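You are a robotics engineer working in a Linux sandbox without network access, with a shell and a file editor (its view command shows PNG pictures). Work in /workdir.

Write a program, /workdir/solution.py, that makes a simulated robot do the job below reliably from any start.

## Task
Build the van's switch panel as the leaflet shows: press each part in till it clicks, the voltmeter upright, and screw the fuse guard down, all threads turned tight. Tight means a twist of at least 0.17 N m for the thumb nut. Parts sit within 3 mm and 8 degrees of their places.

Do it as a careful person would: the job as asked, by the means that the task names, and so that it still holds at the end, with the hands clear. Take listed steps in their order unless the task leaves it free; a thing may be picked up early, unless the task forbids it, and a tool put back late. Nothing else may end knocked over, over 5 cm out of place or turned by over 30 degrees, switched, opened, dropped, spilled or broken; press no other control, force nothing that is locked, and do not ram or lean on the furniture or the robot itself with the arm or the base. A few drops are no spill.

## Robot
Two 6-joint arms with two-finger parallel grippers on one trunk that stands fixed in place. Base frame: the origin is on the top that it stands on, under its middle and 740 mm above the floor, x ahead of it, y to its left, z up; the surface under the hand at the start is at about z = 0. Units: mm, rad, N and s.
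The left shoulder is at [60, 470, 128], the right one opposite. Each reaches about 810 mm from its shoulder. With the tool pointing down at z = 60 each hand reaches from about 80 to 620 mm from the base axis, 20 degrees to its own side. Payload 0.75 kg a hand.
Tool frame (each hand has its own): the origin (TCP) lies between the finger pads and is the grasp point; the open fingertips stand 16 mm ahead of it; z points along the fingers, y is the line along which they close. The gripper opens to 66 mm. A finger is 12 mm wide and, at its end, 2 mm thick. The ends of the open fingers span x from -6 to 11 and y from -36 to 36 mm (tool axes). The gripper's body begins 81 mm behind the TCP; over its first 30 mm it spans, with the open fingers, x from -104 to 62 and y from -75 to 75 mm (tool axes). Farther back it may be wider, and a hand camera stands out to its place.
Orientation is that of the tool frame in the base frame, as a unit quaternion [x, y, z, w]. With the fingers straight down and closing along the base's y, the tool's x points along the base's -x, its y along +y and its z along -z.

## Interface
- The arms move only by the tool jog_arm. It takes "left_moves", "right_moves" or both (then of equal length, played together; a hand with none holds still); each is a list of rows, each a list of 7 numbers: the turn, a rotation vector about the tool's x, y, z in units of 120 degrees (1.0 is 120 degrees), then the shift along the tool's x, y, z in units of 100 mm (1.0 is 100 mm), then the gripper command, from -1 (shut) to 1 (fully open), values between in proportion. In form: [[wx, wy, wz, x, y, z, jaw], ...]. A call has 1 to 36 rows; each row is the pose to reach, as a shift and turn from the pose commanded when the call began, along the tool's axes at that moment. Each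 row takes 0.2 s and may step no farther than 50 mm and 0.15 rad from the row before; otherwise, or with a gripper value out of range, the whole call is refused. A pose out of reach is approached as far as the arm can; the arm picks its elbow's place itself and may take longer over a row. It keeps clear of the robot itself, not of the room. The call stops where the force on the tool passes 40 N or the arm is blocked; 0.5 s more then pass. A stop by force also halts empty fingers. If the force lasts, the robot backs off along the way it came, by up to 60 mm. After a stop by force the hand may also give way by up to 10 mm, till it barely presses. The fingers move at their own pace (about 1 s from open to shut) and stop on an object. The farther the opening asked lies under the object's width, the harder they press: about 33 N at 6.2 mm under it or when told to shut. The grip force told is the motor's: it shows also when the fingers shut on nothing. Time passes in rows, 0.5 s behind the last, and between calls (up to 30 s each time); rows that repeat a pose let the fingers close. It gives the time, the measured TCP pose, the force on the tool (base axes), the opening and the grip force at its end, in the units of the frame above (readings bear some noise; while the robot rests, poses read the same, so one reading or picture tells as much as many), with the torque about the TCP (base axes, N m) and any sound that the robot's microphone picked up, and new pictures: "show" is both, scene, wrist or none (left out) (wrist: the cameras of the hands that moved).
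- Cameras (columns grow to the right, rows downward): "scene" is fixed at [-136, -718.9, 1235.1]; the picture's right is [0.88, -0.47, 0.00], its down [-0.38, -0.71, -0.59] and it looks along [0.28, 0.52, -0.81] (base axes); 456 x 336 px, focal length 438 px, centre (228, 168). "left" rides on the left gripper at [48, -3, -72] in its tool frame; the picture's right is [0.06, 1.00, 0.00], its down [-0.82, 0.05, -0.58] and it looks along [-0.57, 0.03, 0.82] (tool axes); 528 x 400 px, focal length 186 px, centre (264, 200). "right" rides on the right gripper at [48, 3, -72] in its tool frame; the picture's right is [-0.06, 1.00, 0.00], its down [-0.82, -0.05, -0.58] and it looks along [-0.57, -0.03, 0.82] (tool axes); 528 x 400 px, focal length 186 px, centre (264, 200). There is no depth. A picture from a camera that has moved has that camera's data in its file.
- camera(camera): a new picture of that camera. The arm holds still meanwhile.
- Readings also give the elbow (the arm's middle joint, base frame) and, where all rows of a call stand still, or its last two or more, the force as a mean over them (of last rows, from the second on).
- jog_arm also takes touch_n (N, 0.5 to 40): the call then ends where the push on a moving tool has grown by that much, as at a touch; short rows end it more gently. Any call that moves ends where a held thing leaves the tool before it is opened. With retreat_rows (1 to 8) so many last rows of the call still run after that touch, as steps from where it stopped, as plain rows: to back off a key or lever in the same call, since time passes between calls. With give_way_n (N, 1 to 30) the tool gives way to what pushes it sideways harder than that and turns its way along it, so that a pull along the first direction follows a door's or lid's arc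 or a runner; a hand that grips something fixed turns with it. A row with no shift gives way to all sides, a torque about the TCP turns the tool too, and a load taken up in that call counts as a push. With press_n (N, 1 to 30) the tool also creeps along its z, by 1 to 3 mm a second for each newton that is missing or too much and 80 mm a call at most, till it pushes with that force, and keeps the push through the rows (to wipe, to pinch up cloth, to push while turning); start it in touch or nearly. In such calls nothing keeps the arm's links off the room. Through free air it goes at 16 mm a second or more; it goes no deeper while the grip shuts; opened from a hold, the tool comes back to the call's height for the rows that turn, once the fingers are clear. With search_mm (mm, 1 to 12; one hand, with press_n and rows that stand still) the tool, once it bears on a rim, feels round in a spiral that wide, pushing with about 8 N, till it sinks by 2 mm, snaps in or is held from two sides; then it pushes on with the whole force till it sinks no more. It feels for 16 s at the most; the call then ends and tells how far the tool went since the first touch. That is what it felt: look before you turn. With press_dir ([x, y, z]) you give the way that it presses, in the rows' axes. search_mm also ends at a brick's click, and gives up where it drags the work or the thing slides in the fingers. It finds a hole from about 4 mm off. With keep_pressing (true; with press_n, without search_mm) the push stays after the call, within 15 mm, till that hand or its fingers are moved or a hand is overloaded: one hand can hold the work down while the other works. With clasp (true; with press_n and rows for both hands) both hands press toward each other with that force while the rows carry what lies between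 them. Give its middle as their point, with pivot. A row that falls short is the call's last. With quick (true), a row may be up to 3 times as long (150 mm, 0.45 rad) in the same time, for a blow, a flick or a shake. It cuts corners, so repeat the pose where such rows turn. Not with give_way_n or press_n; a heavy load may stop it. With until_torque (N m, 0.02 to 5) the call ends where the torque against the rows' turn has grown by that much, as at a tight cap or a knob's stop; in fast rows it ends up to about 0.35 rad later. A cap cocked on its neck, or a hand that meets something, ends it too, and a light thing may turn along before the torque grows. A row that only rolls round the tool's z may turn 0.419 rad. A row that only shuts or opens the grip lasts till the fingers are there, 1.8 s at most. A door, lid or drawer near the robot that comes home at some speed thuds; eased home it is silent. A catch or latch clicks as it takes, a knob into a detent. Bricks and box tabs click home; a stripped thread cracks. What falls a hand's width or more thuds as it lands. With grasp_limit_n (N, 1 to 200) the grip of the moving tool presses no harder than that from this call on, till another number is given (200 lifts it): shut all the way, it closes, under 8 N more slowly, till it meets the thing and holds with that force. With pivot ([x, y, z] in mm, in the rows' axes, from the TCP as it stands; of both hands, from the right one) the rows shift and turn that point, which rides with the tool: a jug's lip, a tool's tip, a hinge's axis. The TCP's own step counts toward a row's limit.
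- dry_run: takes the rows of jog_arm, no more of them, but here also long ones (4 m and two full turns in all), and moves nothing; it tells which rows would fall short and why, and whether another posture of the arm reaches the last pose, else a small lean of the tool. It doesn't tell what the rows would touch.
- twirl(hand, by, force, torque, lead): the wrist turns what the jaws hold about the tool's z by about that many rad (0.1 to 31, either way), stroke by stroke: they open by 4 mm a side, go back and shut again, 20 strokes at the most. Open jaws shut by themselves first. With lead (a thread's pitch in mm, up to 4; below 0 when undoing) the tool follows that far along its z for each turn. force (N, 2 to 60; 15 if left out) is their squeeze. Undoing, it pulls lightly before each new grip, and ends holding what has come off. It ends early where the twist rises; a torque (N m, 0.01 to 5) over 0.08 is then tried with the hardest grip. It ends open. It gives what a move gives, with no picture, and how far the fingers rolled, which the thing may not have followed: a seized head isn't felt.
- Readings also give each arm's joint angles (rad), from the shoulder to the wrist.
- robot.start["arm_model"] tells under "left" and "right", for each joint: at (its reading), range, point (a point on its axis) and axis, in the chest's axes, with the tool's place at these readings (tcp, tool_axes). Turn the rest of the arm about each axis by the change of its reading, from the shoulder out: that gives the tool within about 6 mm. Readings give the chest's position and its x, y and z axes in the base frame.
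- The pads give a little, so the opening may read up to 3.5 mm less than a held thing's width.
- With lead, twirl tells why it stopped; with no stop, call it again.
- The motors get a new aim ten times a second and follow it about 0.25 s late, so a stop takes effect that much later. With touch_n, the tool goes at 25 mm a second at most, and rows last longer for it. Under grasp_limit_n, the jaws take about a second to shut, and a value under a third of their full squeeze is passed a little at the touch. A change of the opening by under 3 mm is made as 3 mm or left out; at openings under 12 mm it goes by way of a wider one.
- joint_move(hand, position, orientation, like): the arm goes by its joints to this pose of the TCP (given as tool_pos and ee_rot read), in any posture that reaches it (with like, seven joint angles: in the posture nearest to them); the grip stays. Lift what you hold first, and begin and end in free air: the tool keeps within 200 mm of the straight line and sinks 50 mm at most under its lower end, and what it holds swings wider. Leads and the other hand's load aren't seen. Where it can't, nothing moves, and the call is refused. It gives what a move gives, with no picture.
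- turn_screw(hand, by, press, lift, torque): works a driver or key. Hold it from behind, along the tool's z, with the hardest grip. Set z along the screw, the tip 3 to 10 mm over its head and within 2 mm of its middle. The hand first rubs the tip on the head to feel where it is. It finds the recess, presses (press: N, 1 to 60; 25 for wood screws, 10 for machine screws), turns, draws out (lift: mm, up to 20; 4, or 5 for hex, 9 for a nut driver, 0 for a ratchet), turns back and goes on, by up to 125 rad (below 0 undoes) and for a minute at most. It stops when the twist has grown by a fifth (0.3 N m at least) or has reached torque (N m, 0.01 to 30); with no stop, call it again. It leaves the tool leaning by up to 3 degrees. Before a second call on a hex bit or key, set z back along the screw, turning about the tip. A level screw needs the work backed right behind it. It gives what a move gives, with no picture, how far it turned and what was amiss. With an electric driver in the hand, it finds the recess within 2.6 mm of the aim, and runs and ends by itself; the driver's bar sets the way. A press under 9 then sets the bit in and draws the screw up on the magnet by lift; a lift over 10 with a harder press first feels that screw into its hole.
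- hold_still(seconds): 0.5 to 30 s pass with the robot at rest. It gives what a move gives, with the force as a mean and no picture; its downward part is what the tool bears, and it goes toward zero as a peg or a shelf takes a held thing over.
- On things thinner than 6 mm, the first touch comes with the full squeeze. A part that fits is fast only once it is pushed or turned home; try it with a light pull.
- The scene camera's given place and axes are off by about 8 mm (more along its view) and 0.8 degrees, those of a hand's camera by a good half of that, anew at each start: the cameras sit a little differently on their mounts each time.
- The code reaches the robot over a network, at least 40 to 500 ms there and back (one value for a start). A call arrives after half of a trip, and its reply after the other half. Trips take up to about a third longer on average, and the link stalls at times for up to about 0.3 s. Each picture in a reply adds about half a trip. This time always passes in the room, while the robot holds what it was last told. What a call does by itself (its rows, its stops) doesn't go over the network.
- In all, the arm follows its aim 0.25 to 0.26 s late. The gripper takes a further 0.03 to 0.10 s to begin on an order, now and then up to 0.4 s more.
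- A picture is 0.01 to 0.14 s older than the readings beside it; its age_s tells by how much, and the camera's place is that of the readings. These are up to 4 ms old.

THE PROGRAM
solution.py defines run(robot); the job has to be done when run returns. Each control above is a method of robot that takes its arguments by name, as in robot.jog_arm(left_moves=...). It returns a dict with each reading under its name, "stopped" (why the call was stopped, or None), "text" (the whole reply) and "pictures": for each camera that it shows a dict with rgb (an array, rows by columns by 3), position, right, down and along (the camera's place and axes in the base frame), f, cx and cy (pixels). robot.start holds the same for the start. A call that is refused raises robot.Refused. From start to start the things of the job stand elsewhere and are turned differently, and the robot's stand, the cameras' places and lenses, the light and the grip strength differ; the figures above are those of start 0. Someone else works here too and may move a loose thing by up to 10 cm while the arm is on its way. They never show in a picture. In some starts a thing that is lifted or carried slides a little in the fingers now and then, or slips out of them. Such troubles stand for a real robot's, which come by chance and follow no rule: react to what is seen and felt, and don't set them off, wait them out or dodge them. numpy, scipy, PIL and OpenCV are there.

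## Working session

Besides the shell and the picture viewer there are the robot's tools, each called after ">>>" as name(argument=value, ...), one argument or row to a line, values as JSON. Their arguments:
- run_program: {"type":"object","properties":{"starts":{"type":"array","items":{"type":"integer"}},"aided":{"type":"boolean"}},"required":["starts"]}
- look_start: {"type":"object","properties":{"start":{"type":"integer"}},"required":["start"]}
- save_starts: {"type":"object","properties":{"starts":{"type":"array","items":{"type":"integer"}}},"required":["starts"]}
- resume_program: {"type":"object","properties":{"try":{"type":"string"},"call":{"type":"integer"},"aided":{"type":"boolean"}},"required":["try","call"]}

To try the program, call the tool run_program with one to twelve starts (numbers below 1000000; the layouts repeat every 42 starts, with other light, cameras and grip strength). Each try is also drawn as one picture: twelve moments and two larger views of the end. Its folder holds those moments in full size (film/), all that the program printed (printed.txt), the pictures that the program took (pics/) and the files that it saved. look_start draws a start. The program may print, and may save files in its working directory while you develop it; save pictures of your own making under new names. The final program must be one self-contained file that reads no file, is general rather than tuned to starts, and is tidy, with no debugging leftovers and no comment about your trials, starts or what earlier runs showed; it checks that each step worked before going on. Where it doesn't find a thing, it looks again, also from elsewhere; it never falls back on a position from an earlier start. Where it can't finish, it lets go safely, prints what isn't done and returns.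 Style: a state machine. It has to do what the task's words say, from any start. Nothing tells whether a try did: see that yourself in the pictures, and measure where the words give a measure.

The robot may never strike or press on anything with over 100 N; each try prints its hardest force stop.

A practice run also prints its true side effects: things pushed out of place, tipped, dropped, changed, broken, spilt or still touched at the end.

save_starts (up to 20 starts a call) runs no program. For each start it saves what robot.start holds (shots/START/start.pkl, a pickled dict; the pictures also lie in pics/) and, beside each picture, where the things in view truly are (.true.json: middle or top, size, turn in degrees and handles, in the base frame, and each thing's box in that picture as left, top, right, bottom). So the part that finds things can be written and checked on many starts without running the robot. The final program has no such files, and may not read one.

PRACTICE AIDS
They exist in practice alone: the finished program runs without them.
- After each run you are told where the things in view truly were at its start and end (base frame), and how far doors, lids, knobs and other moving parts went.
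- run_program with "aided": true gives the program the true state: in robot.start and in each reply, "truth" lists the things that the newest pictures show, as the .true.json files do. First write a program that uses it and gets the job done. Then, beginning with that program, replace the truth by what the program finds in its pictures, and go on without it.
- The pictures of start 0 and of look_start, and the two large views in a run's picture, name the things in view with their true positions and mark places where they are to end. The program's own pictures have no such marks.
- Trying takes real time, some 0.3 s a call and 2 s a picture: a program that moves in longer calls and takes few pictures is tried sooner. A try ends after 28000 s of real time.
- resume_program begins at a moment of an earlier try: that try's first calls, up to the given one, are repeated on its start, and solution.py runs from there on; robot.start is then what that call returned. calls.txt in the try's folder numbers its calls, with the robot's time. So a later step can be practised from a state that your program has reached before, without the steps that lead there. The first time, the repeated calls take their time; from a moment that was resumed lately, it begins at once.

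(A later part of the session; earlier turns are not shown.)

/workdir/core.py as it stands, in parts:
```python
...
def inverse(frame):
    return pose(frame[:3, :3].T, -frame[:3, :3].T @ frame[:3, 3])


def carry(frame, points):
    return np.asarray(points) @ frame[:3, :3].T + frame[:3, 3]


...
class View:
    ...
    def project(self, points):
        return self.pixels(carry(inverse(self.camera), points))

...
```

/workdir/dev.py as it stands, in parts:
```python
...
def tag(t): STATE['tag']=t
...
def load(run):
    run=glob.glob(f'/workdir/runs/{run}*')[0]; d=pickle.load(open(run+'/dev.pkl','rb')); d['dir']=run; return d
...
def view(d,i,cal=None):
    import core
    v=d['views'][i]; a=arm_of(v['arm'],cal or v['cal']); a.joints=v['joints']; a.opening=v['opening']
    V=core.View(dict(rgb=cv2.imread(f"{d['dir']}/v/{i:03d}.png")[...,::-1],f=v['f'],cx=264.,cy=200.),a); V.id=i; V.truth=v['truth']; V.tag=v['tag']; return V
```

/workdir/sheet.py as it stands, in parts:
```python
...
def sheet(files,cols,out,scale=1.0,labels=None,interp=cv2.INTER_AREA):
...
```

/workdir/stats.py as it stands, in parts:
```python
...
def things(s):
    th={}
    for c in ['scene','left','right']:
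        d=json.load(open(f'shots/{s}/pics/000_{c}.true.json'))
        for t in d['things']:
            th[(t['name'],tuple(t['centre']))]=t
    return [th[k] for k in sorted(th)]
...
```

```bash
cd /workdir && cat src/a_base.py src/b_kit.py src/c_view.py
```

```text
"""Builds the van's switch panel with two arms and their hand cameras.

All places are in the bench frame: its origin lies on the bench under the middle of the
console, x points away from the robot, y to its left, z up. Each arm learns where it stands in
that frame, and how far its joints and its camera are off, by looking at the console.
Lengths are in mm, angles in rad unless a name or a call says degrees.
"""
import itertools
from dataclasses import dataclass, field

import cv2
import numpy as np
from scipy.optimize import least_squares
from scipy.spatial.transform import Rotation


class Setback(Exception):
    """A step did not work out; the state machine decides what to do next."""


# ----------------------------------------------------------------------------------------------
# Poses, as 4 x 4 matrices
# ----------------------------------------------------------------------------------------------

def pose(axes=np.eye(3), place=(0, 0, 0)):
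    result = np.eye(4)
    result[:3, :3] = axes
    result[:3, 3] = place
    return result


def shift(x, y, z):
    return pose(place=(x, y, z))


def spin(vector):
    return cv2.Rodrigues(np.array(vector, float))[0]


def spin_vector(axes):
    return Rotation.from_matrix(axes[:3, :3]).as_rotvec()


def turn(axis, angle):
    """The pose that is turned by an angle about the coordinate axis 0, 1 or 2."""
    result = np.eye(4)
    i, j = (axis + 1) % 3, (axis + 2) % 3
    result[i, i] = result[j, j] = np.cos(angle)
    result[j, i] = np.sin(angle)
    result[i, j] = -result[j, i]
    return result


def turn_deg(axis, degrees):
    return turn(axis, np.radians(degrees))


def nudge(step):
    """The pose of a rotation vector followed by a shift."""
    return pose(spin(step[:3]), step[3:6])


def difference(start, end):
    """The step that nudges one pose into another, in the axes of the first."""
    step = inverse(start) @ end
    return np.r_[spin_vector(step), step[:3, 3]]


def inverse(frame):
    return pose(frame[:3, :3].T, -frame[:3, :3].T @ frame[:3, 3])


def carry(frame, points):
    return np.asarray(points) @ frame[:3, :3].T + frame[:3, 3]


def unit(vectors):
    vectors = np.asarray(vectors, float)
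    return vectors / np.maximum(np.linalg.norm(vectors, axis=-1, keepdims=True), 1e-12)


def length(vector):
    return float(np.linalg.norm(vector))


def wrap(angle, period=2 * np.pi):
    return (angle + period / 2) % period - period / 2


def heading(vector):
    return np.arctan2(vector[1], vector[0])


def lean(vector):
    """The angle in degrees between a unit vector and straight up."""
    return np.degrees(np.arccos(np.clip(vector[2], -1, 1)))


DOWN = turn_deg(1, 180)


# ----------------------------------------------------------------------------------------------
# Arm kinematics
# ----------------------------------------------------------------------------------------------

UPPER_ARM, ELBOW_SET, FOREARM, HAND_LENGTH = 300.0, 60.0, 300.0, 199.7
FLANGE = turn_deg(1, 90)


class Linkage:
    """One arm's six joints, as its motors read them, in the robot's base frame."""

    def __init__(self, name, start):
        model = start["arm_model"][name]
        self.shoulder = np.add(start["chest position"], model["point"][1])
        self.sense = np.sign(model["axis"][0][2])
        self.low, self.high = np.delete(model["range"], 2, axis=0).T

    def frames(self, q):
        waist = shift(*self.shoulder) @ turn(2, self.sense * q[0])
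        upper = waist @ turn(1, q[1])
        elbow = upper @ shift(ELBOW_SET, 0, UPPER_ARM) @ turn(1, q[2] - np.pi / 2)
        wrist = elbow @ shift(FOREARM, 0, 0) @ turn(0, self.sense * q[3])
        hand = wrist @ turn(1, q[4])
        tool = hand @ turn(0, self.sense * q[5]) @ shift(HAND_LENGTH, 0, 0) @ FLANGE
        return waist, upper, elbow, wrist, hand, tool

    def tool(self, q):
        return self.frames(q)[-1]

    def axes(self, q):
        """A point on each joint's axis, the axis itself, and the tool's pose."""
        frames = self.frames(q)
        columns = ((2, self.sense), (1, 1), (1, 1), (0, self.sense), (1, 1), (2, self.sense))
        axes = np.array([frame[:3, i] * sign for frame, (i, sign) in zip(frames, columns)])
        return np.array([frame[:3, 3] for frame in frames]), axes, frames[-1]

    def weight_torques(self, q):
        points, axes, tool = self.axes(q)
        weights = (((points[1] + points[2]) / 2, 8.0, 1), ((points[2] + points[3]) / 2, 9.0, 2),
                   (carry(tool, (0, 0, -110)), 9.0, 5))
        torques = np.zeros(6)
        for centre, weight, last_joint in weights:
            arms = centre - points
            about = (axes[:, 1] * arms[:, 0] - axes[:, 0] * arms[:, 1]) * weight / 1000
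            torques[:last_joint + 1] += about[:last_joint + 1]
        return torques

    def solutions(self, tool):
        """The elbow-up joint angles that give a tool pose, whatever the joints' ranges."""
        wrist = carry(tool, (0, 0, -HAND_LENGTH)) - self.shoulder
        out, span, upper = np.hypot(*wrist[:2]), length(wrist), np.hypot(UPPER_ARM, ELBOW_SET)
        if not 60 < span < upper + FOREARM - 0.2:
            return []
        waist = heading(wrist)
        rise = np.arctan2(wrist[2], out) + np.arccos(
            (upper ** 2 + span ** 2 - FOREARM ** 2) / (2 * upper * span))
        shoulder = np.pi / 2 - rise - np.arctan2(ELBOW_SET, UPPER_ARM)
        pitch = -np.arctan2(wrist[2] - upper * np.sin(rise), out - upper * np.cos(rise))
        m = (turn(2, waist) @ turn(1, pitch))[:3, :3].T @ tool[:3, :3] @ FLANGE[:3, :3].T
        return [np.array([self.sense * waist, shoulder, pitch - shoulder + np.pi / 2,
                          self.sense * np.arctan2(s * m[1, 0], -s * m[2, 0]),
                          s * np.arccos(np.clip(m[0, 0], -1, 1)),
                          self.sense * np.arctan2(s * m[0, 1], s * m[0, 2])]) for s in (1, -1)]

    def nearest(self, tool, q):
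        found = [q + wrap(option - q) for option in self.solutions(tool)]
        return min(found, key=lambda option: np.abs(option - q).sum()) if found else None

    def room(self, q):
        """How far the joint nearest to its stop is from it."""
        return float(np.minimum(q - self.low, self.high - q).min())


# ----------------------------------------------------------------------------------------------
# The kit
# ----------------------------------------------------------------------------------------------

MAT, FACE = 9.0, 54.0
CONSOLE = (150.0, 320.0)
COLUMNS = (108.0, 69.0, 30.0, -9.0)
ROCKER_ROW, FUSE_ROW = 33.9, -46.0
ROCKER_HOLE, ROUND_HOLE = (36.2, 20.8), 28.4
ROUND_HOLES = {"voltmeter": (33.9, -78.0), "charger": (33.9, -130.0), "outlet": (-40.0, -130.0)}


# ----------------------------------------------------------------------------------------------
# Pictures
# ----------------------------------------------------------------------------------------------

def sample(image, pixels):
    """The image's values at pixel positions, which may come in an array of any shape."""
    flat = (pixels.reshape(-1, 2) - 0.5).astype(np.float32)
    grid = np.vstack([flat, np.zeros((1024 - len(flat) % 1024, 2), np.float32)])
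    values = cv2.remap(image, grid.reshape(-1, 1024, 2), None, cv2.INTER_LINEAR,
                       borderMode=cv2.BORDER_REPLICATE)
    values = values.reshape(-1, *image.shape[2:])[:len(flat)]
    return values.reshape(pixels.shape[:-1] + image.shape[2:])


class View:
    """A hand camera's picture, with the arm's joints and opening when it was taken."""

    def __init__(self, picture, arm):
        self.rgb = np.asarray(picture["rgb"]).astype(np.float32)
        self.focal = picture["f"]
        self.centre = np.array([picture["cx"], picture["cy"]])
        self.arm = arm
        self.joints = arm.joints
        self.opening = arm.opening
        self.tool = arm.tool_at(self.joints)
        self.camera = self.tool @ arm.mount()
        self.free = self.beside_fingers()

    def beside_fingers(self):
        m=(cv2.GaussianBlur(self.rgb,(0,0),1).max(2)<105).astype(np.uint8); m[:150]=0
        n,l=cv2.connectedComponents(m); k=np.isin(l,[v for v in (l[380,30],l[380,500],l[240,60],l[240,470]) if v])
        k=cv2.dilate(k.astype(np.uint8),np.ones((7,7))); k[:2]=k[-2:]=1;k[:,:2]=k[:,-2:]=1; return (1-k).astype(np.float32)

    def pixels(self, seen):
        """The pixels of points that are given in the camera's frame."""
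        return self.centre + self.focal * seen[..., :2] / np.maximum(seen[..., 2:], 1.0)

    def project(self, points):
        return self.pixels(carry(inverse(self.camera), points))

    def rays(self, pixels):
        flat = (np.asarray(pixels, float) - self.centre) / self.focal
        return np.concatenate([flat, np.ones_like(flat[..., :1])], -1) @ self.camera[:3, :3].T

    def on_level(self, pixels, height):
        """Where the rays through pixels meet a level plane; far off where they miss it."""
        rays, eye = self.rays(pixels), self.camera[:3, 3]
        return eye + rays * (height - eye[2]) / np.minimum(rays[..., 2:], -1e-3)

    def shows(self, points):
        return sample(self.free, self.project(points)) > 0.99

    def across(self, seen, along):
        """Pixels of edge points in the camera's frame, and the edge's direction and normal there."""
        pixels = self.pixels(seen)
        tangents = unit(self.pixels(seen + 0.1 * along) - pixels)
        return pixels, tangents, np.c_[-tangents[:, 1], tangents[:, 0]]

    def profiles(self, image, pixels, tangents, normals, reach):
        """The slope of an image across edges, every half pixel, and which edges lie in the open."""
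        steps = np.arange(-reach - 1, reach + 1.01, 0.5)
        line = pixels[:, None] + steps[:, None] * normals[:, None]
        values = sum(sample(image, line + side * tangents[:, None]) for side in (-1, 0, 1)) / 3
        return steps[2:-2], values[:, 4:] - values[:, :-4], sample(self.free, line).min(1) > 0.99

    def slopes(self, seen, normals):
        """How pixels move along their normals as points in the camera's frame move."""
        depth = seen[:, 2:]
        return self.focal / depth * np.c_[normals, -(normals * seen[:, :2]).sum(1, keepdims=True) / depth]


def strongest(steps, strength, reach):
    """Offset and height of each profile's best peak, near ones preferred; no peak gives zero."""
    rows = np.arange(len(strength))
    best = (strength * np.exp(-0.5 * (steps / reach) ** 2)).argmax(1).clip(1, len(steps) - 2)
    before, peak, after = (strength[rows, best + i] for i in (-1, 0, 1))
    fine = np.clip(0.5 * (before - after) / np.minimum(before - 2 * peak + after, -1e-6), -1, 1)
    return steps[best] + 0.5 * fine, np.where((peak >= before) & (peak >= after), peak, 0)


# ----------------------------------------------------------------------------------------------
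# The console as a landmark
# ----------------------------------------------------------------------------------------------

def rectangle_marks(x, y, size_x, size_y, bright_side, spacing=3.0):
    marks = []
    for nx, ny in ((1, 0), (-1, 0), (0, 1), (0, -1)):
        span = (size_y if nx else size_x) - 2
        count = max(1, int(span / spacing))
        for t in ((np.arange(count) + 0.5) / count - 0.5) * span:
            marks.append([x + nx * size_x / 2 + abs(ny) * t, y + ny * size_y / 2 + abs(nx) * t,
                          FACE, bright_side * nx, bright_side * ny, 0])
    return marks


def circle_marks(x, y, diameter):
    return [[x + diameter / 2 * np.cos(a), y + diameter / 2 * np.sin(a), FACE, np.cos(a), np.sin(a), 0]
            for a in np.linspace(0, 2 * np.pi, 28, endpoint=False)]


def face_marks():
    """Points on the edges of the console's face, each with the direction to the white side."""
    marks = rectangle_marks(0, 0, *CONSOLE, -1, spacing=5.0)
    for y in COLUMNS:
        marks += rectangle_marks(ROCKER_ROW, y, *ROCKER_HOLE, 1)
        marks += rectangle_marks(6.4, y, 3.3, 31.2, 1) + rectangle_marks(-16.6, y, 3.3, 23.8, 1)
    for x, y in ROUND_HOLES.values():
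        marks += circle_marks(x, y, ROUND_HOLE)
    return np.array(marks)


FACE_MARKS = face_marks()


def find_console(view):
    """Where the console lies in the view's frame, by its pattern alone: (score, pose)."""
    x, y = np.meshgrid(np.arange(-93, 94, 6.0), np.arange(-177, 178, 6.0))
    points = np.c_[x.ravel(), y.ravel(), np.full(x.size, FACE)]
    x, y = points[:, 0], points[:, 1]
    pattern = ((abs(x) < CONSOLE[0] / 2) & (abs(y) < CONSOLE[1] / 2)).astype(float)
    for column in COLUMNS:
        pattern[(abs(x - ROCKER_ROW) < ROCKER_HOLE[0] / 2) & (abs(y - column) < ROCKER_HOLE[1] / 2)] = -0.3
        pattern[(abs(x - FUSE_ROW) < 6) & (abs(y - column) < 12.5)] = 0
    for hole_x, hole_y in ROUND_HOLES.values():
        pattern[np.hypot(x - hole_x, y - hole_y) < ROUND_HOLE / 2] = -0.3
    white = cv2.GaussianBlur(view.rgb.min(2), (0, 0), 2)

    def best_of(centre, yaws, spans, step):
        places = np.array([(a, b, 0) for a in np.arange(-spans[0], spans[0] + 1, step)
                           for b in np.arange(-spans[1], spans[1] + 1, step)]) + centre
        found = []
        for yaw in yaws:
            pixels = view.project(carry(turn_deg(2, yaw), points) + places[:, None])
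            shown, seen = sample(view.free, pixels), sample(white, pixels)
            count = shown.sum(1, keepdims=True) + 1e-6
            seen = seen - (seen * shown).sum(1, keepdims=True) / count
            wanted = pattern - (pattern * shown).sum(1, keepdims=True) / count
            score = (seen * wanted * shown).sum(1) / np.sqrt(
                (seen ** 2 * shown).sum(1) * (wanted ** 2 * shown).sum(1) + 1e-6)
            score *= np.minimum(1, 2 * count[:, 0] / len(points))
            found.append((score.max(), yaw, places[score.argmax()]))
        return max(found, key=lambda item: item[0])

    _, yaw, place = best_of(np.zeros(3), range(-20, 21, 5), (100, 160), 10)
    score, yaw, place = best_of(place, yaw + np.arange(-4, 5, 2), (9, 9), 3)
    return score, shift(*place) @ turn_deg(2, yaw)


def sight_console(view, reach):
    """The camera's pose by the console's edges, and its covariance; None where they do not fit."""
    white, camera, bloom = view.rgb.min(2), view.camera, 0.0
    points, towards_white = FACE_MARKS[:, :3], FACE_MARKS[:, 3:]
    trust = np.diag([3e4, 3e4, 3e4, 0.5, 0.5, 0.5, 20.0]) / reach ** 2
    for width in [w for w in (14, 10, 8, 6, 4, 3, 2, 2) if w <= reach]:
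        seen = carry(inverse(camera), points)
        pixels, tangents, normals = view.across(seen, np.cross(towards_white, (0, 0, 1)) @ camera[:3, :3])
        whiter = view.pixels(seen + 0.1 * towards_white @ camera[:3, :3]) - pixels
        normals *= np.sign((whiter * normals).sum(1, keepdims=True))
        steps, slope, clear = view.profiles(white, pixels, tangents, normals, width)
        offsets, strength = strongest(steps, slope, width)
        good = clear & (strength > 25) & (seen[:, 2] > 20)
        if good.sum() < 40:
            return None
        found, normals = (pixels + offsets[:, None] * normals)[good], normals[good]
        for _ in range(4):
            seen = carry(inverse(camera), points[good])
            errors = ((found - view.pixels(seen)) * normals).sum(1) - bloom
            slopes = view.slopes(seen, normals)
            jacobian = np.c_[np.cross(slopes, seen), -slopes, np.ones(len(seen))]
            weights = 1 / (1 + (5 * errors / width) ** 2) ** 2
            normal = jacobian.T @ (jacobian * weights[:, None]) + trust
            step = np.linalg.solve(normal, jacobian.T @ (weights * errors))
            camera, bloom = camera @ nudge(step), bloom + step[6]
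    fitting = int((abs(errors) < 0.7).sum())
    if fitting < 50 or fitting < 0.6 * len(errors):
        return None
    return camera, np.linalg.inv(normal)[:6, :6]
```

```bash
cd /workdir && cat src/f_arm.py dev.py build.py exp/common.py exp/geo.py sheet.py stats.py
```

```text
# ----------------------------------------------------------------------------------------------
# One arm: calibration and motion
# ----------------------------------------------------------------------------------------------

ROW_TURN, ROW_SHIFT, ROWS_PER_CALL = np.radians(120), 100.0, 36
FULL_OPENING = 66.0
FRICTION_LAG = np.radians([0.27, 0.11, 0.47, 0.15, 0.10, 0.34])
LOAD_LAG = np.radians([0.0, 0.07, 0.0, 0.0, 0.0, 0.0])
SAG = np.radians([0.0, 0.143, 0.14, 0.8, 0.6, 0.0])
ERROR_SPREAD = np.r_[np.radians([8, 0.7, 0.7, 3, 2]), np.radians([0.6, 0.6, 4]), 5, 5, 5, 200, 200, 5]
SIGHT_NOISE = np.diag(np.r_[np.radians([0.07] * 3), 0.2, 0.2, 0.2] ** 2)


def read_pose(reply, name):
    return pose(Rotation.from_quat(reply[name + "_ee_rot"]).as_matrix(), reply[name + "_tool_pos"])


class Arm:
    """Turns poses in the bench frame into the robot's rows, and its readings back into poses."""

    def __init__(self, robot, name):
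        self.robot, self.name = robot, name
        self.side = 1 if name == "left" else -1
        self.linkage = Linkage(name, robot.start)
        picture = robot.start["pictures"][name]
        camera = pose(np.array([picture["right"], picture["down"], picture["along"]]).T, picture["position"])
        self.given_mount = nudge(difference(read_pose(robot.start, name), camera))
        self.offsets = np.zeros(6)
        self.mount_error = np.zeros(6)
        self.base = np.zeros(3)
        self.sightings = []
        self.jaw = 1.0
        self.take_readings(robot.start)
        self.aim = self.joints - self.sag(self.joints)

    # -- what the arm knows of itself

    def take_readings(self, reply):
        self.reply = reply
        coarse = np.delete(reply[self.name + "_joint angles"], 2)
        fine = self.linkage.nearest(read_pose(reply, self.name), coarse)
        self.joints = fine if fine is not None and np.abs(fine - coarse).max() < 0.01 else coarse
        self.opening = reply[self.name + "_opening"]
        self.force = np.array(reply[self.name + "_ft_force"])

    def tool_at(self, q):
        return shift(*self.base) @ self.linkage.tool(q + self.offsets)

    @property
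    def tool(self):
        return self.tool_at(self.joints)

    def mount(self):
        return self.given_mount @ nudge(self.mount_error)

    def postures(self, tool):
        return [wrap(q - self.offsets) for q in self.linkage.solutions(shift(*-self.base) @ tool)]

    def posture_near(self, tool, q):
        found = self.linkage.nearest(shift(*-self.base) @ tool, q + self.offsets)
        return None if found is None else found - self.offsets

    def calibrate(self):
        """Fits the joints' offsets, the camera's mount and the arm's place to all sightings."""
        start = np.r_[self.offsets[:5], self.mount_error, self.base]
        expected = np.r_[np.zeros(11), self.base[:2], 0]
        weights = [np.linalg.inv(np.linalg.cholesky(spread + SIGHT_NOISE)) for _, _, spread in self.sightings]

        def misfit(values):
            self.offsets = np.r_[values[:5], self.offsets[5]]
            self.mount_error, self.base = values[5:11], values[11:]
            mount = self.mount()
            errors = [weight @ difference(camera, self.tool_at(q) @ mount)
                      for (q, camera, _), weight in zip(self.sightings, weights)]
            return np.r_[np.ravel(errors), (values - expected) / ERROR_SPREAD]

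        best = least_squares(misfit, start, x_scale=ERROR_SPREAD, loss="soft_l1", f_scale=2.0)
        return float(np.sqrt(np.mean(misfit(best.x) ** 2)))

    def sight(self, view, reach):
        found = sight_console(view, reach)
        if found is not None:
            self.sightings.append((view.joints, *found))
        return found is not None

    def look(self):
        return View(self.robot.camera(camera=self.name)["pictures"][self.name], self)

    # -- rows

    def sag(self, q):
        return SAG * self.linkage.weight_torques(q)

    def lag(self, q):
        return FRICTION_LAG + LOAD_LAG * abs(self.linkage.weight_torques(q))

    def aims(self, path):
        """Aims that lead a path by what friction and weight will hold the joints back."""
        q, aims = self.joints, []
        lead = np.clip(self.aim + self.sag(q) - q, -self.lag(q), self.lag(q))
        for target in path:
            lag = self.lag(target)
            lead = np.clip(lead + 40 * (target - q), -lag, lag)
            aims.append(target + lead - self.sag(target))
            q = target
        return aims

    def send(self, aims, look=False, **options):
        """Plays aims as rows; gives the picture if one is asked for."""
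        while aims:
            now, aims = aims[:ROWS_PER_CALL], aims[ROWS_PER_CALL:]
            start = self.linkage.tool(self.aim)
            steps = [difference(start, self.linkage.tool(aim)) for aim in now]
            rows = [[*map(float, step[:3] / ROW_TURN), *map(float, step[3:] / ROW_SHIFT), self.jaw] for step in steps]
            show = "wrist" if look and not aims else "none"
            self.take_readings(self.robot.jog_arm(**{self.name + "_moves": rows}, show=show, **options))
            self.aim = now[-1]
            if self.reply["stopped"]:
                self.aim = self.joints
                raise Setback(f"the {self.name} arm was stopped: {self.reply['stopped']}")
        return View(self.reply["pictures"][self.name], self) if look else None

    def follow(self, path, look=False, **options):
        """Goes through joint postures, one to a row or more where a row would be too long."""
        aims, last = [], self.aim
        for aim in self.aims(path):
            step = difference(self.linkage.tool(last), self.linkage.tool(aim))
            count = int(max(length(step[:3]) / 0.135, length(step[3:]) / 45)) + 1
            aims += [last + (aim - last) * (i + 1) / count for i in range(count)]
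            last = aim
        return self.send(aims + [last] * (2 if look else 1), look, **options)

    def swing(self, start, end):
        """The postures on the way by the joints."""
        count = int(np.abs(end - start).max() / 0.1) + 2
        return [start + (end - start) * t for t in (1 - np.cos(np.linspace(0, np.pi, count + 3)[1:])) / 2]

    def line(self, q, end, step=12.0):
        """The postures on the straight way from a posture to a tool pose; None if there is none."""
        start = self.tool_at(q)
        way = difference(start, end)
        count = int(max(length(way[3:]) / step, length(way[:3]) / 0.1)) + 1
        path = []
        for i in range(count):
            following = self.posture_near(start @ nudge(way * (i + 1) / count), q)
            if following is None or self.linkage.room(following) < 0.03 or np.abs(following - q).max() > 0.35:
                return None
            q = following
            path.append(q)
        return path

    def glide(self, end, step=12.0, look=False, **options):
        path = self.line(self.joints, end, step)
        if path is None:
            raise Setback(f"the {self.name} arm cannot go straight there")
        return self.follow(path, look, **options)

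    def set_jaw(self, opening, look=False, **options):
        self.jaw = float(np.clip(2 * opening / FULL_OPENING - 1, -1, 1))
        return self.send([self.aim] * 2, look, **options)

    def reset_aim(self, q):
        """Goes to a posture in free air by the one call that takes an absolute pose."""
        tool = self.linkage.tool(q)
        self.take_readings(self.robot.joint_move(
            hand=self.name, position=tool[:3, 3].tolist(), like=np.insert(q, 2, 0).tolist(),
            orientation=Rotation.from_matrix(tool[:3, :3]).as_quat().tolist()))
        self.aim = q


"""development hooks: logging of views, truth"""
import pickle,numpy as np,cv2,os,time,glob
np.set_printoptions(linewidth=200,suppress=True,precision=2)
VIEWS=[]; STATE={'truth':{},'tag':'','n':0}
class Rec:
    def __init__(s,r): s.r=r; s.start=r.start; s.Refused=r.Refused; s.note(r.start); os.makedirs('v',exist_ok=True)
    def note(s,rep):
        if rep.get('truth'): STATE['truth']=rep['truth']
    def __getattr__(s,n):
        f=getattr(s.r,n)
        def g(**k):
            rep=f(**k); s.note(rep); STATE['n']+=1; STATE['t']=rep.get('t',STATE.get('t')); return rep
        return g
def hook(G):
    V=G['View']; init=V.__init__
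    def new(self,picture,arm):
        init(self,picture,arm); self.id=len(VIEWS)
        cv2.imwrite(f'v/{self.id:03d}.png',np.asarray(picture['rgb'])[...,::-1],[cv2.IMWRITE_PNG_COMPRESSION,1])
        VIEWS.append(dict(id=self.id,arm=arm.name,joints=self.joints,opening=self.opening,f=self.focal,tool=self.tool,camera=self.camera,tag=STATE['tag'],truth=STATE['truth'],call=STATE['n'],cal=(arm.offsets.copy(),arm.mount_error.copy(),arm.base.copy(),arm.given_mount)))
    V.__init__=new
def tag(t): STATE['tag']=t
def save(**k): pickle.dump(dict(views=VIEWS,**k),open('dev.pkl','wb'))
def load(run):
    run=glob.glob(f'/workdir/runs/{run}*')[0]; d=pickle.load(open(run+'/dev.pkl','rb')); d['dir']=run; return d
def arm_of(name,cal):
    import core
    class R: start=pickle.load(open('/workdir/shots/0/start.pkl','rb'))
    a=core.Arm(R,name); a.offsets,a.mount_error,a.base,a.given_mount=cal; return a
def view(d,i,cal=None):
    import core
    v=d['views'][i]; a=arm_of(v['arm'],cal or v['cal']); a.joints=v['joints']; a.opening=v['opening']
    V=core.View(dict(rgb=cv2.imread(f"{d['dir']}/v/{i:03d}.png")[...,::-1],f=v['f'],cx=264.,cy=200.),a); V.id=i; V.truth=v['truth']; V.tag=v['tag']; return V
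import glob,sys
src=''.join(open(f).read() for f in sorted(glob.glob('/workdir/src/*.py'))).rstrip()+'\n'
open('/workdir/core.py','w').write(src)
if len(sys.argv)>1 and sys.argv[1]=='final': open('/workdir/solution.py','w').write(src)
elif len(sys.argv)>1: open('/workdir/solution.py','w').write(src+'\n\nimport sys\nsys.path.insert(0,"/workdir")\nimport dev\ndev.hook(globals())\n'+open('/workdir/exp/'+sys.argv[1]+'.py').read())
def startup(robot):
    arms={n:Arm(robot,n) for n in('left','right')}
    for a in arms.values():
        a.base=np.array([-340.,0,0]); a.reset_aim(a.postures(shift(-110,a.side*400,230)@DOWN)[0])
    for a in arms.values():
        dev.tag('cal')
        v=a.follow(a.swing(a.joints,a.postures(shift(-20,a.side*90,230)@DOWN)[0]),look=True)
        sc,T=find_console(v); v.camera=inverse(T)@v.camera; ok=a.sight(v,14); a.base=a.base-T[:3,3]; a.calibrate()
        log=[]
        for (y,z,yaw,tx,ty) in[(90,150,0,0,0),(60,140,60,0,20),(60,140,-60,0,-15),(60,130,-120,25,0),(40,120,-90,40,0),(100,130,0,25,25),(130,130,30,-20,0),(90,130,90,0,-20),(90,120,-30,10,-30)]:
            T=shift(-15,a.side*y,z)@turn_deg(0,-a.side*tx)@turn_deg(1,ty)@turn_deg(2,a.side*yaw)@DOWN
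            qs=[q for q in a.postures(T) if a.linkage.room(q)>.05 and q[4]>.2]
            if not qs: log.append('x'); continue
            v=a.follow(a.swing(a.joints,qs[0]),look=True); n=len(a.sightings)
            ok=a.sight(v,14 if n<4 else 6)
            log.append((round(length(difference(v.camera,a.sightings[-1][1])[3:]),1),round(a.calibrate(),2)) if ok else None)
        print(a.name,round(sc,2),log,np.degrees(a.offsets),np.degrees(a.mount_error[:3]),a.mount_error[3:],a.base)
        a.follow(a.swing(a.joints,a.postures(shift(-110,a.side*400,230)@DOWN)[0]))
    return arms
def cals(arms): return {n:(a.offsets,a.mount_error,a.base,a.given_mount) for n,a in arms.items()}
def goto(a,T,look=True):
    qs=[q for q in a.postures(T) if a.linkage.room(q)>.05 and q[4]>-.3]
    if not qs: print('no way',T[:3,3]); return
    return a.follow(a.swing(a.joints,min(qs,key=lambda q:abs(q-a.joints).sum())),look=look)
exec(open('/workdir/exp/common.py').read())
def run(robot):
    robot=dev.Rec(robot); arms=startup(robot); L,R=arms['left'],arms['right']
    th=robot.start['truth']; O=np.array([t['centre'] for t in th if t['name']=='switch console'][0])*[1,1,0]
    try:
        for a in(L,R):
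            dev.tag('finger'); goto(a,shift(20,a.side*90,110)@turn_deg(2,-90*a.side)@DOWN,False)
            for o in(66,50,35,20,0): a.set_jaw(o); a.send([a.aim]*3,look=True)
            a.set_jaw(66); goto(a,shift(-110,a.side*400,230)@DOWN,False)
        dev.tag('hand')
        goto(R,shift(-50,-130,260)@turn_deg(0,80)@turn_deg(2,-90)@DOWN,False)
        for yaw in(0,-45,-90,-180):
            goto(L,shift(-50,70,170)@turn_deg(2,yaw)@DOWN,False); R.look()
        goto(L,shift(-110,400,230)@DOWN,False); goto(R,shift(-110,-400,230)@DOWN,False)
        seen=set()
        for t in th:
            key=(t['name'],t['tilt']>45)
            if 'switch' in t['name'] or key in seen or (t['name'] in('rocker module','blade fuse') and t['tilt'] not in (84,90)): continue
            seen.add(key); c=np.array(t['centre'])-O; a=L if c[1]>0 else R; dev.tag((t['name'],c,t['yaw'],t['tilt']))
            if t['name']=='fuse guard': c=carry(shift(*c)@turn_deg(2,t['yaw']),(85,0,0))
            goto(a,shift(c[0],c[1],170)@DOWN,False)
            for yaw,tilt in((0,-15),(0,25),(60,10),(120,15),(-60,20),(-120,10)):
                T=shift(*c)@turn_deg(2,yaw)@turn_deg(1,-tilt)@DOWN@shift(-10,0,-55); goto(a,T)
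            goto(a,shift(c[0],c[1],170)@DOWN,False); goto(a,shift(-110,a.side*400,230)@DOWN,False)
    finally: dev.save(cal=cals(arms),O=O)
import cv2,sys,numpy as np
def sheet(files,cols,out,scale=1.0,labels=None,interp=cv2.INTER_AREA):
    ims=[]
    for i,f in enumerate(files):
        im=cv2.imread(f) if isinstance(f,str) else f.copy()
        if scale!=1: im=cv2.resize(im,None,fx=scale,fy=scale,interpolation=interp if scale<1 else cv2.INTER_CUBIC)
        lab=labels[i] if labels else (f[-28:] if isinstance(f,str) else str(i))
        cv2.putText(im,str(lab),(3,14),cv2.FONT_HERSHEY_SIMPLEX,0.45,(0,0,0),3);cv2.putText(im,str(lab),(3,14),cv2.FONT_HERSHEY_SIMPLEX,0.45,(0,255,255),1)
        ims.append(im)
    h=max(i.shape[0] for i in ims);w=max(i.shape[1] for i in ims)
    rows=(len(ims)+cols-1)//cols
    S=np.zeros((rows*h,cols*w,3),np.uint8)
    for i,im in enumerate(ims): S[i//cols*h:i//cols*h+im.shape[0],i%cols*w:i%cols*w+im.shape[1]]=im
    cv2.imwrite(out,S)
if __name__=='__main__':
    sheet(sys.argv[4:],int(sys.argv[1]),sys.argv[3],float(sys.argv[2]))
import json,collections
import numpy as np
def things(s):
    th={}
    for c in ['scene','left','right']:
        d=json.load(open(f'shots/{s}/pics/000_{c}.true.json'))
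        for t in d['things']:
            th[(t['name'],tuple(t['centre']))]=t
    return [th[k] for k in sorted(th)]
if __name__=='__main__':
    by=collections.defaultdict(list)
    for s in list(range(45))+[84]:
        for t in things(s): by[t['name']].append((s,t))
    for n,l in by.items():
        if n in('switch console','switch kit board'): 
            print(n,collections.Counter((tuple(t['centre']),t['yaw'],tuple(t['size'])) for s,t in l));continue
        l=[(s,t) for s,t in l if s<42]
        c=np.array([t['centre'] for s,t in l])
        print(n,len(l),set(tuple(t['size']) for s,t in l),c.min(0),c.max(0))
        print('   ',collections.Counter((t['tilt'],t['centre'][2]) for s,t in l).most_common())
    for s in (0,42,84):
        print([(t['name'][:5],t['centre'],t['yaw']) for t in things(s)])
    print([(s,t['centre'],t['yaw'],t['tilt']) for s,t in by['fuse guard']])
```

View /workdir/start0/pics/000_scene.png

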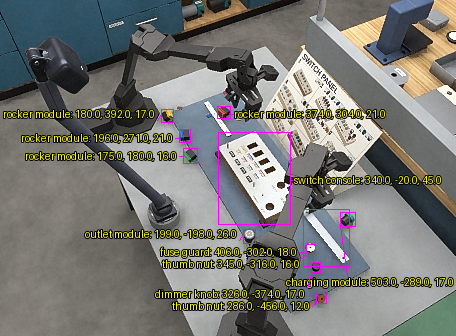

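```bash
cd /workdir && ls runs runs/010*/ && python3 -c "
from sheet import sheet
import glob
d=glob.glob('runs/010*')[0]
sheet([f'{d}/v/{i:03d}.png' for i in (0,10,20,22,24,34)],2,'view/a.png',1.0)
import pprint,stats
for t in stats.things(0): print(t)
"
```

```text
runs:
002_start1
005_start0
006_start0
006_start1
006_start10
006_start4
007_start0
008_start0
009_start0
010_start0

runs/010_start0/:
calls.txt
dev.pkl
film
film.png
pics
printed.txt
solution.py
v
{'name': 'blade fuse', 'centre': [237.0, 407.0, 12.0], 'size': [19.0, 5.0, 19.0], 'yaw': 142.0, 'tilt': 90, 'foot_top_z': [9.0, 14.0]}
{'name': 'blade fuse', 'centre': [320.0, 323.0, 12.0], 'size': [19.0, 5.0, 19.0], 'yaw': 8.0, 'tilt': 90, 'foot_top_z': [9.0, 14.0]}
{'name': 'blade fuse', 'centre': [411.0, 255.0, 12.0], 'size': [19.0, 5.0, 19.0], 'yaw': 69.0, 'tilt': 90, 'foot_top_z': [9.0, 14.0]}
{'name': 'blade fuse', 'centre': [434.0, 398.0, 12.0], 'size': [19.0, 5.0, 19.0], 'yaw': 173.0, 'tilt': 90, 'foot_top_z': [9.0, 14.0]}
{'name': 'charging module', 'centre': [503.0, -289.0, 17.0], 'size': [36.0, 36.0, 34.0], 'yaw': -89.0, 'tilt': 80, 'foot_top_z': [-11.0, 44.0], 'box': [253, 200, 272, 223]}
{'name': 'dimmer knob', 'centre': [326.0, -374.0, 17.0], 'size': [24.0, 24.0, 16.0], 'yaw': -8.0, 'tilt': 0, 'foot_top_z': [9.0, 25.0], 'box': [183, 106, 203, 126]}
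{'name': 'fuse guard', 'centre': [406.0, -302.0, 18.0], 'size': [205.0, 26.0, 18.0], 'yaw': 93.0, 'tilt': 0, 'foot_top_z': [9.0, 27.0], 'box': [188, 150, 313, 179]}
{'name': 'outlet module', 'centre': [199.0, -198.0, 26.0], 'size': [36.0, 36.0, 34.0], 'yaw': 79.0, 'tilt': 0, 'foot_top_z': [9.0, 43.0]}
{'name': 'rocker module', 'centre': [175.0, 180.0, 16.0], 'size': [24.0, 44.0, 34.0], 'yaw': -172.0, 'tilt': 108, 'foot_top_z': [-1.0, 33.0]}
{'name': 'rocker module', 'centre': [180.0, 392.0, 17.0], 'size': [24.0, 44.0, 34.0], 'yaw': 173.0, 'tilt': 59, 'foot_top_z': [-2.0, 36.0]}
{'name': 'rocker module', 'centre': [196.0, 271.0, 21.0], 'size': [24.0, 44.0, 34.0], 'yaw': -17.0, 'tilt': 84, 'foot_top_z': [7.0, 34.0]}
{'name': 'rocker module', 'centre': [374.0, 304.0, 21.0], 'size': [24.0, 44.0, 34.0], 'yaw': 13.0, 'tilt': 84, 'foot_top_z': [7.0, 34.0]}
{'name': 'switch console', 'centre': [340.0, -20.0, 45.0], 'size': [320.0, 150.0, 71.0], 'yaw': -90.0, 'tilt': 0, 'foot_top_z': [9.0, 80.0], 'box': [323, 30, 528, 176]}
{'name': 'thumb nut', 'centre': [286.0, -456.0, 12.0], 'size': [25.0, 25.0, 13.0], 'yaw': -33.0, 'tilt': 50, 'foot_top_z': [-6.0, 29.0], 'box': [118, 76, 136, 99]}
{'name': 'thumb nut', 'centre': [345.0, -316.0, 16.0], 'size': [25.0, 25.0, 13.0], 'yaw': 87.0, 'tilt': 0, 'foot_top_z': [9.0, 22.0], 'box': [226, 117, 244, 137]}
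{'name': 'voltmeter', 'centre': [216.0, -268.0, 26.0], 'size': [36.0, 36.0, 34.0], 'yaw': -161.0, 'tilt': 0, 'foot_top_z': [9.0, 43.0], 'box': [243, 0, 277, 18]}
```

View /workdir/view/a.png

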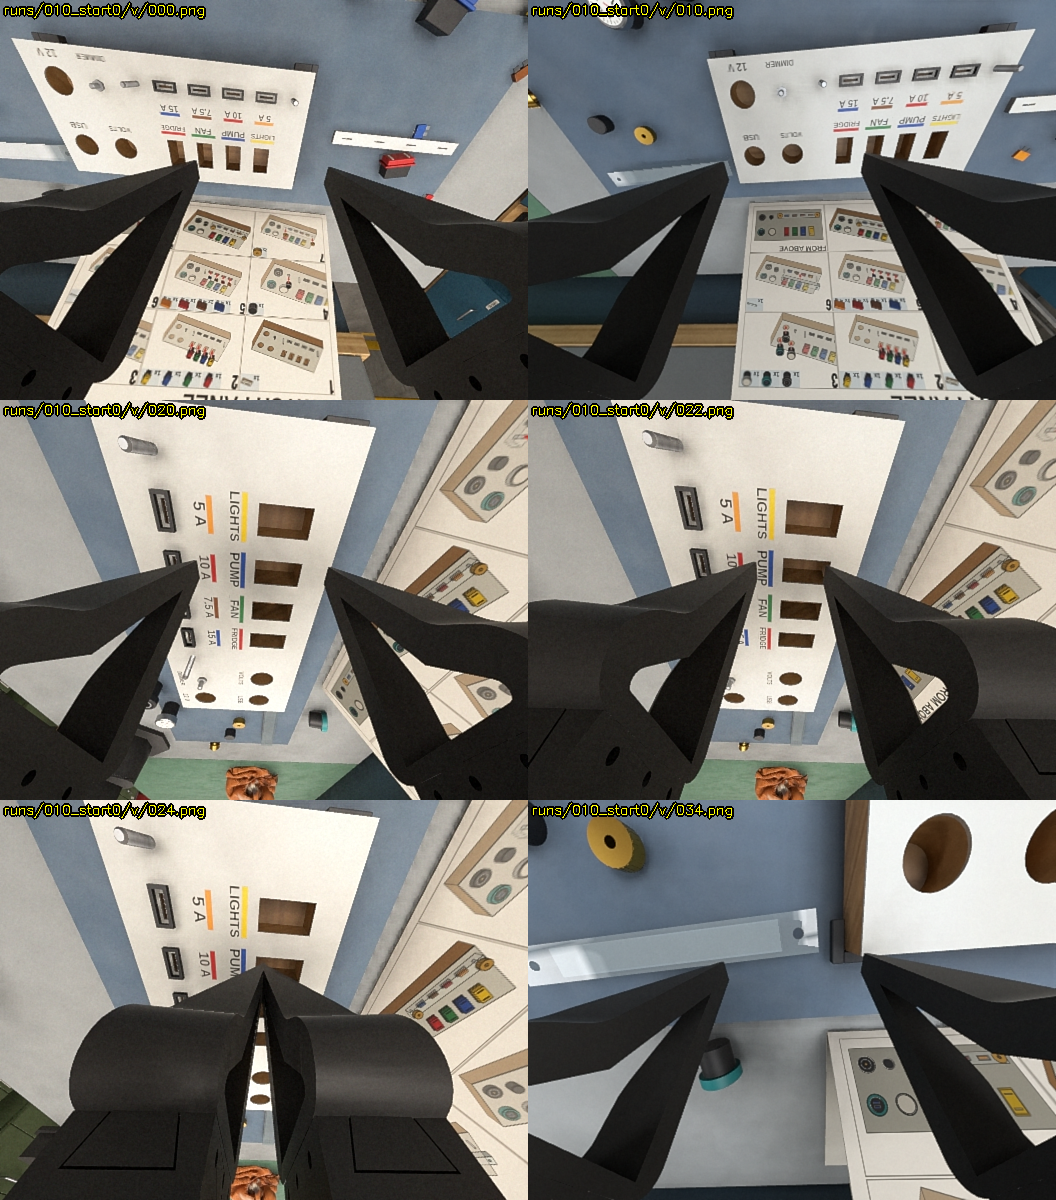

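```bash
cd /workdir && python3 build.py && cat > crop.py <<'E'
import dev,core,cv2,numpy as np
from sheet import sheet
def crop(V,c,half=30,size=260):
    px=V.project(np.array(c,float)); dist=core.carry(core.inverse(V.camera),np.array(c,float))[2]; h=half*V.focal/dist
    s=size/(2*h); M=np.array([[s,0,size/2-s*(px[0]-.5)-.5],[0,s,size/2-s*(px[1]-.5)-.5]])
    return cv2.warpAffine(V.rgb.astype(np.uint8)[...,::-1].copy(),M,(size,size),flags=cv2.INTER_CUBIC),lambda p:(p-px)*s+size/2-.5
if __name__=='__main__':
    d=dev.load('010'); ims=[];lab=[]
    for i in list(range(40,67)):
        V=dev.view(d,i,d['cal'][d['views'][i]['arm']]); ims.append(crop(V,V.tag[1],30,200)[0]); lab.append(i)
    sheet(ims,6,'view/a.png',1,lab)
    ims=[];lab=[]
    for i in list(range(67,85))+list(range(34,40)):
        V=dev.view(d,i,d['cal'][d['views'][i]['arm']]); ims.append(crop(V,V.tag[1],22 if i>60 else 35,200)[0]); lab.append(i)
    sheet(ims,6,'view/b.png',1,lab)
E
python3 crop.py
```

```text
(no output)
```

View /workdir/view/a.png

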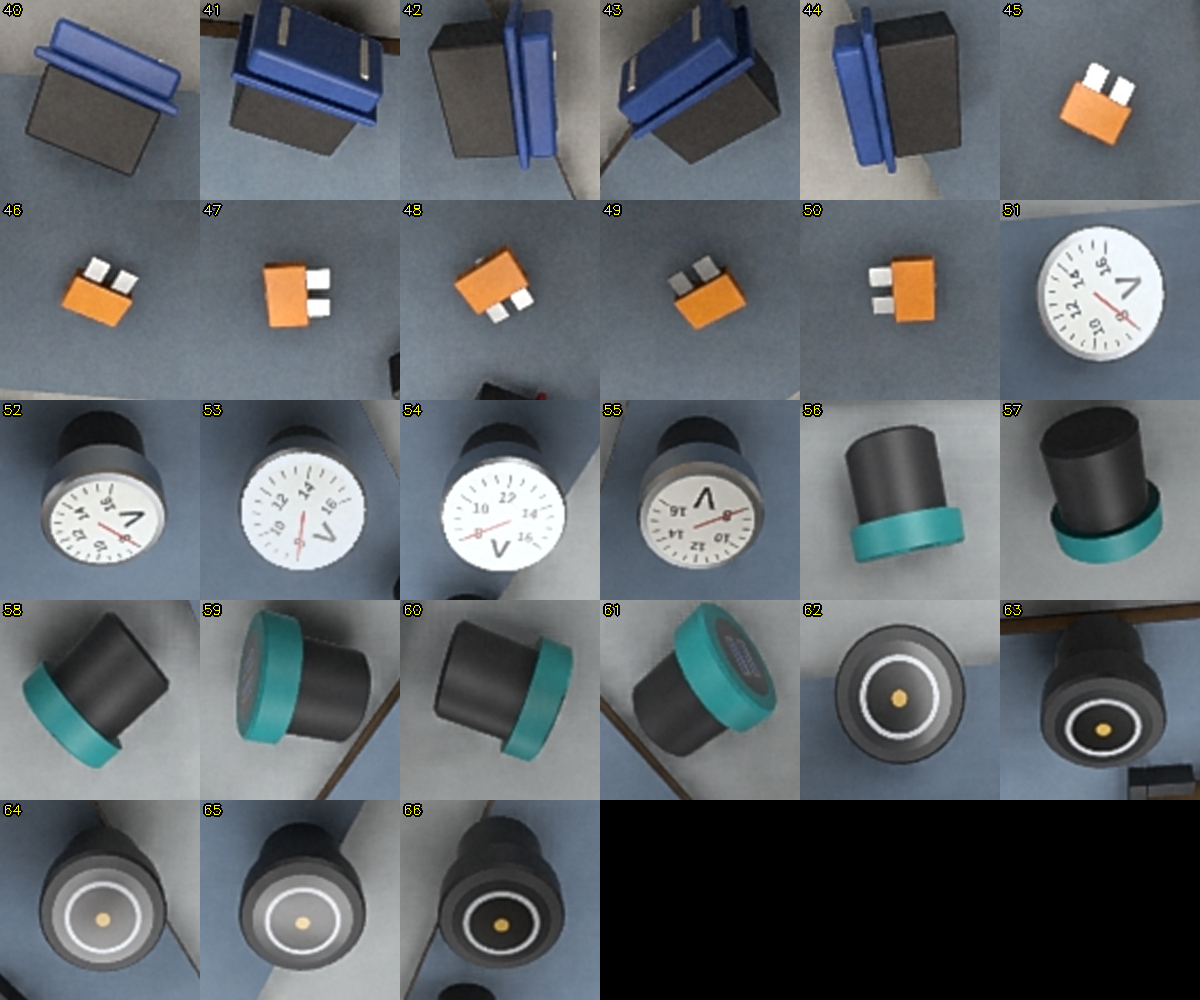

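View /workdir/view/b.png

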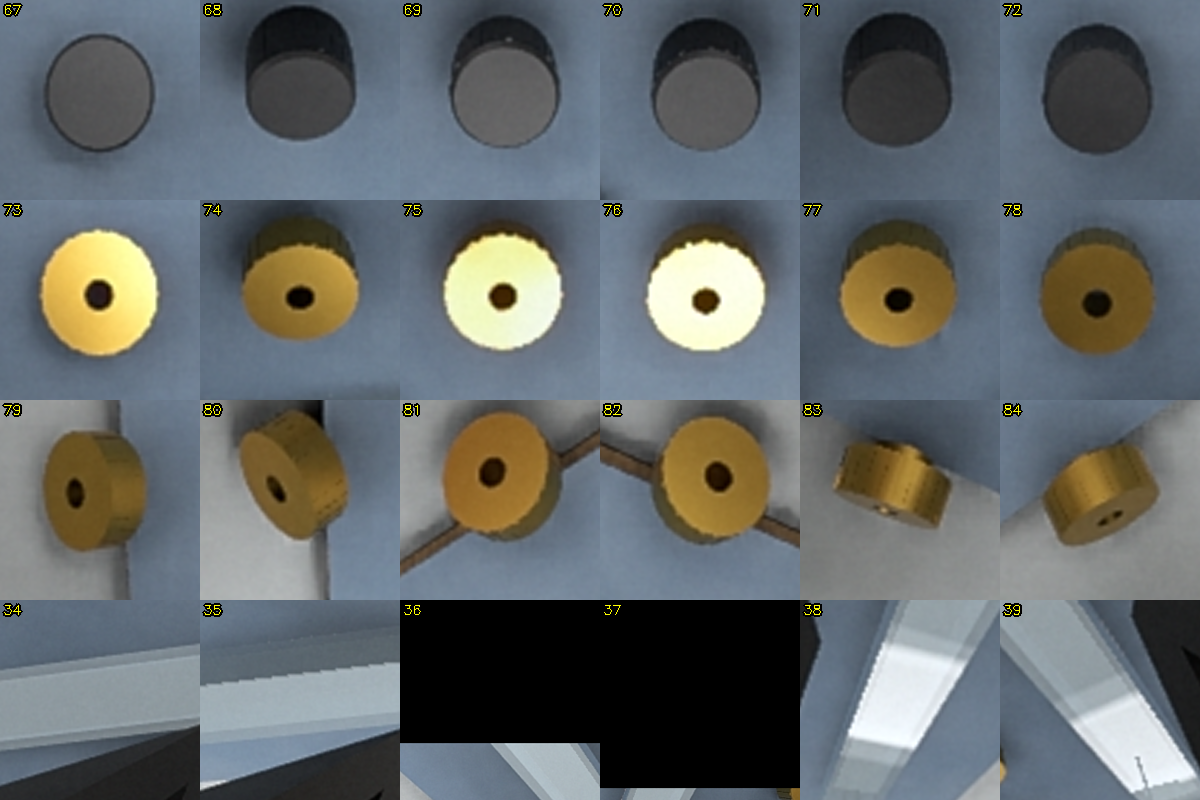

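```bash
cd /workdir && python3 -c "
import dev,cv2,numpy as np
from sheet import sheet
d=dev.load('010'); ims=[]
for i in (20,21,22,23,24,25,27,29):
    v=d['views'][i]; print(i,v['arm'],v['opening'])
    im=cv2.imread(f\"{d['dir']}/v/{i:03d}.png\")
    im=(255*(im/255.)**.55).astype(np.uint8)
    c=cv2.resize(im[140:240,164:364],None,fx=3,fy=3,interpolation=cv2.INTER_CUBIC); ims.append(c)
sheet(ims,2,'view/a.png',1,[20,21,22,23,24,25,27,29])
sheet([f\"{d['dir']}/v/{i:03d}.png\" for i in (30,31,32,33)],2,'view/b.png',1)
"
```

```text
20 left 65.9
21 left 50.0
22 left 35.1
23 left 20.0
24 left 0.0
25 right 65.9
27 right 35.1
29 right 0.0
```

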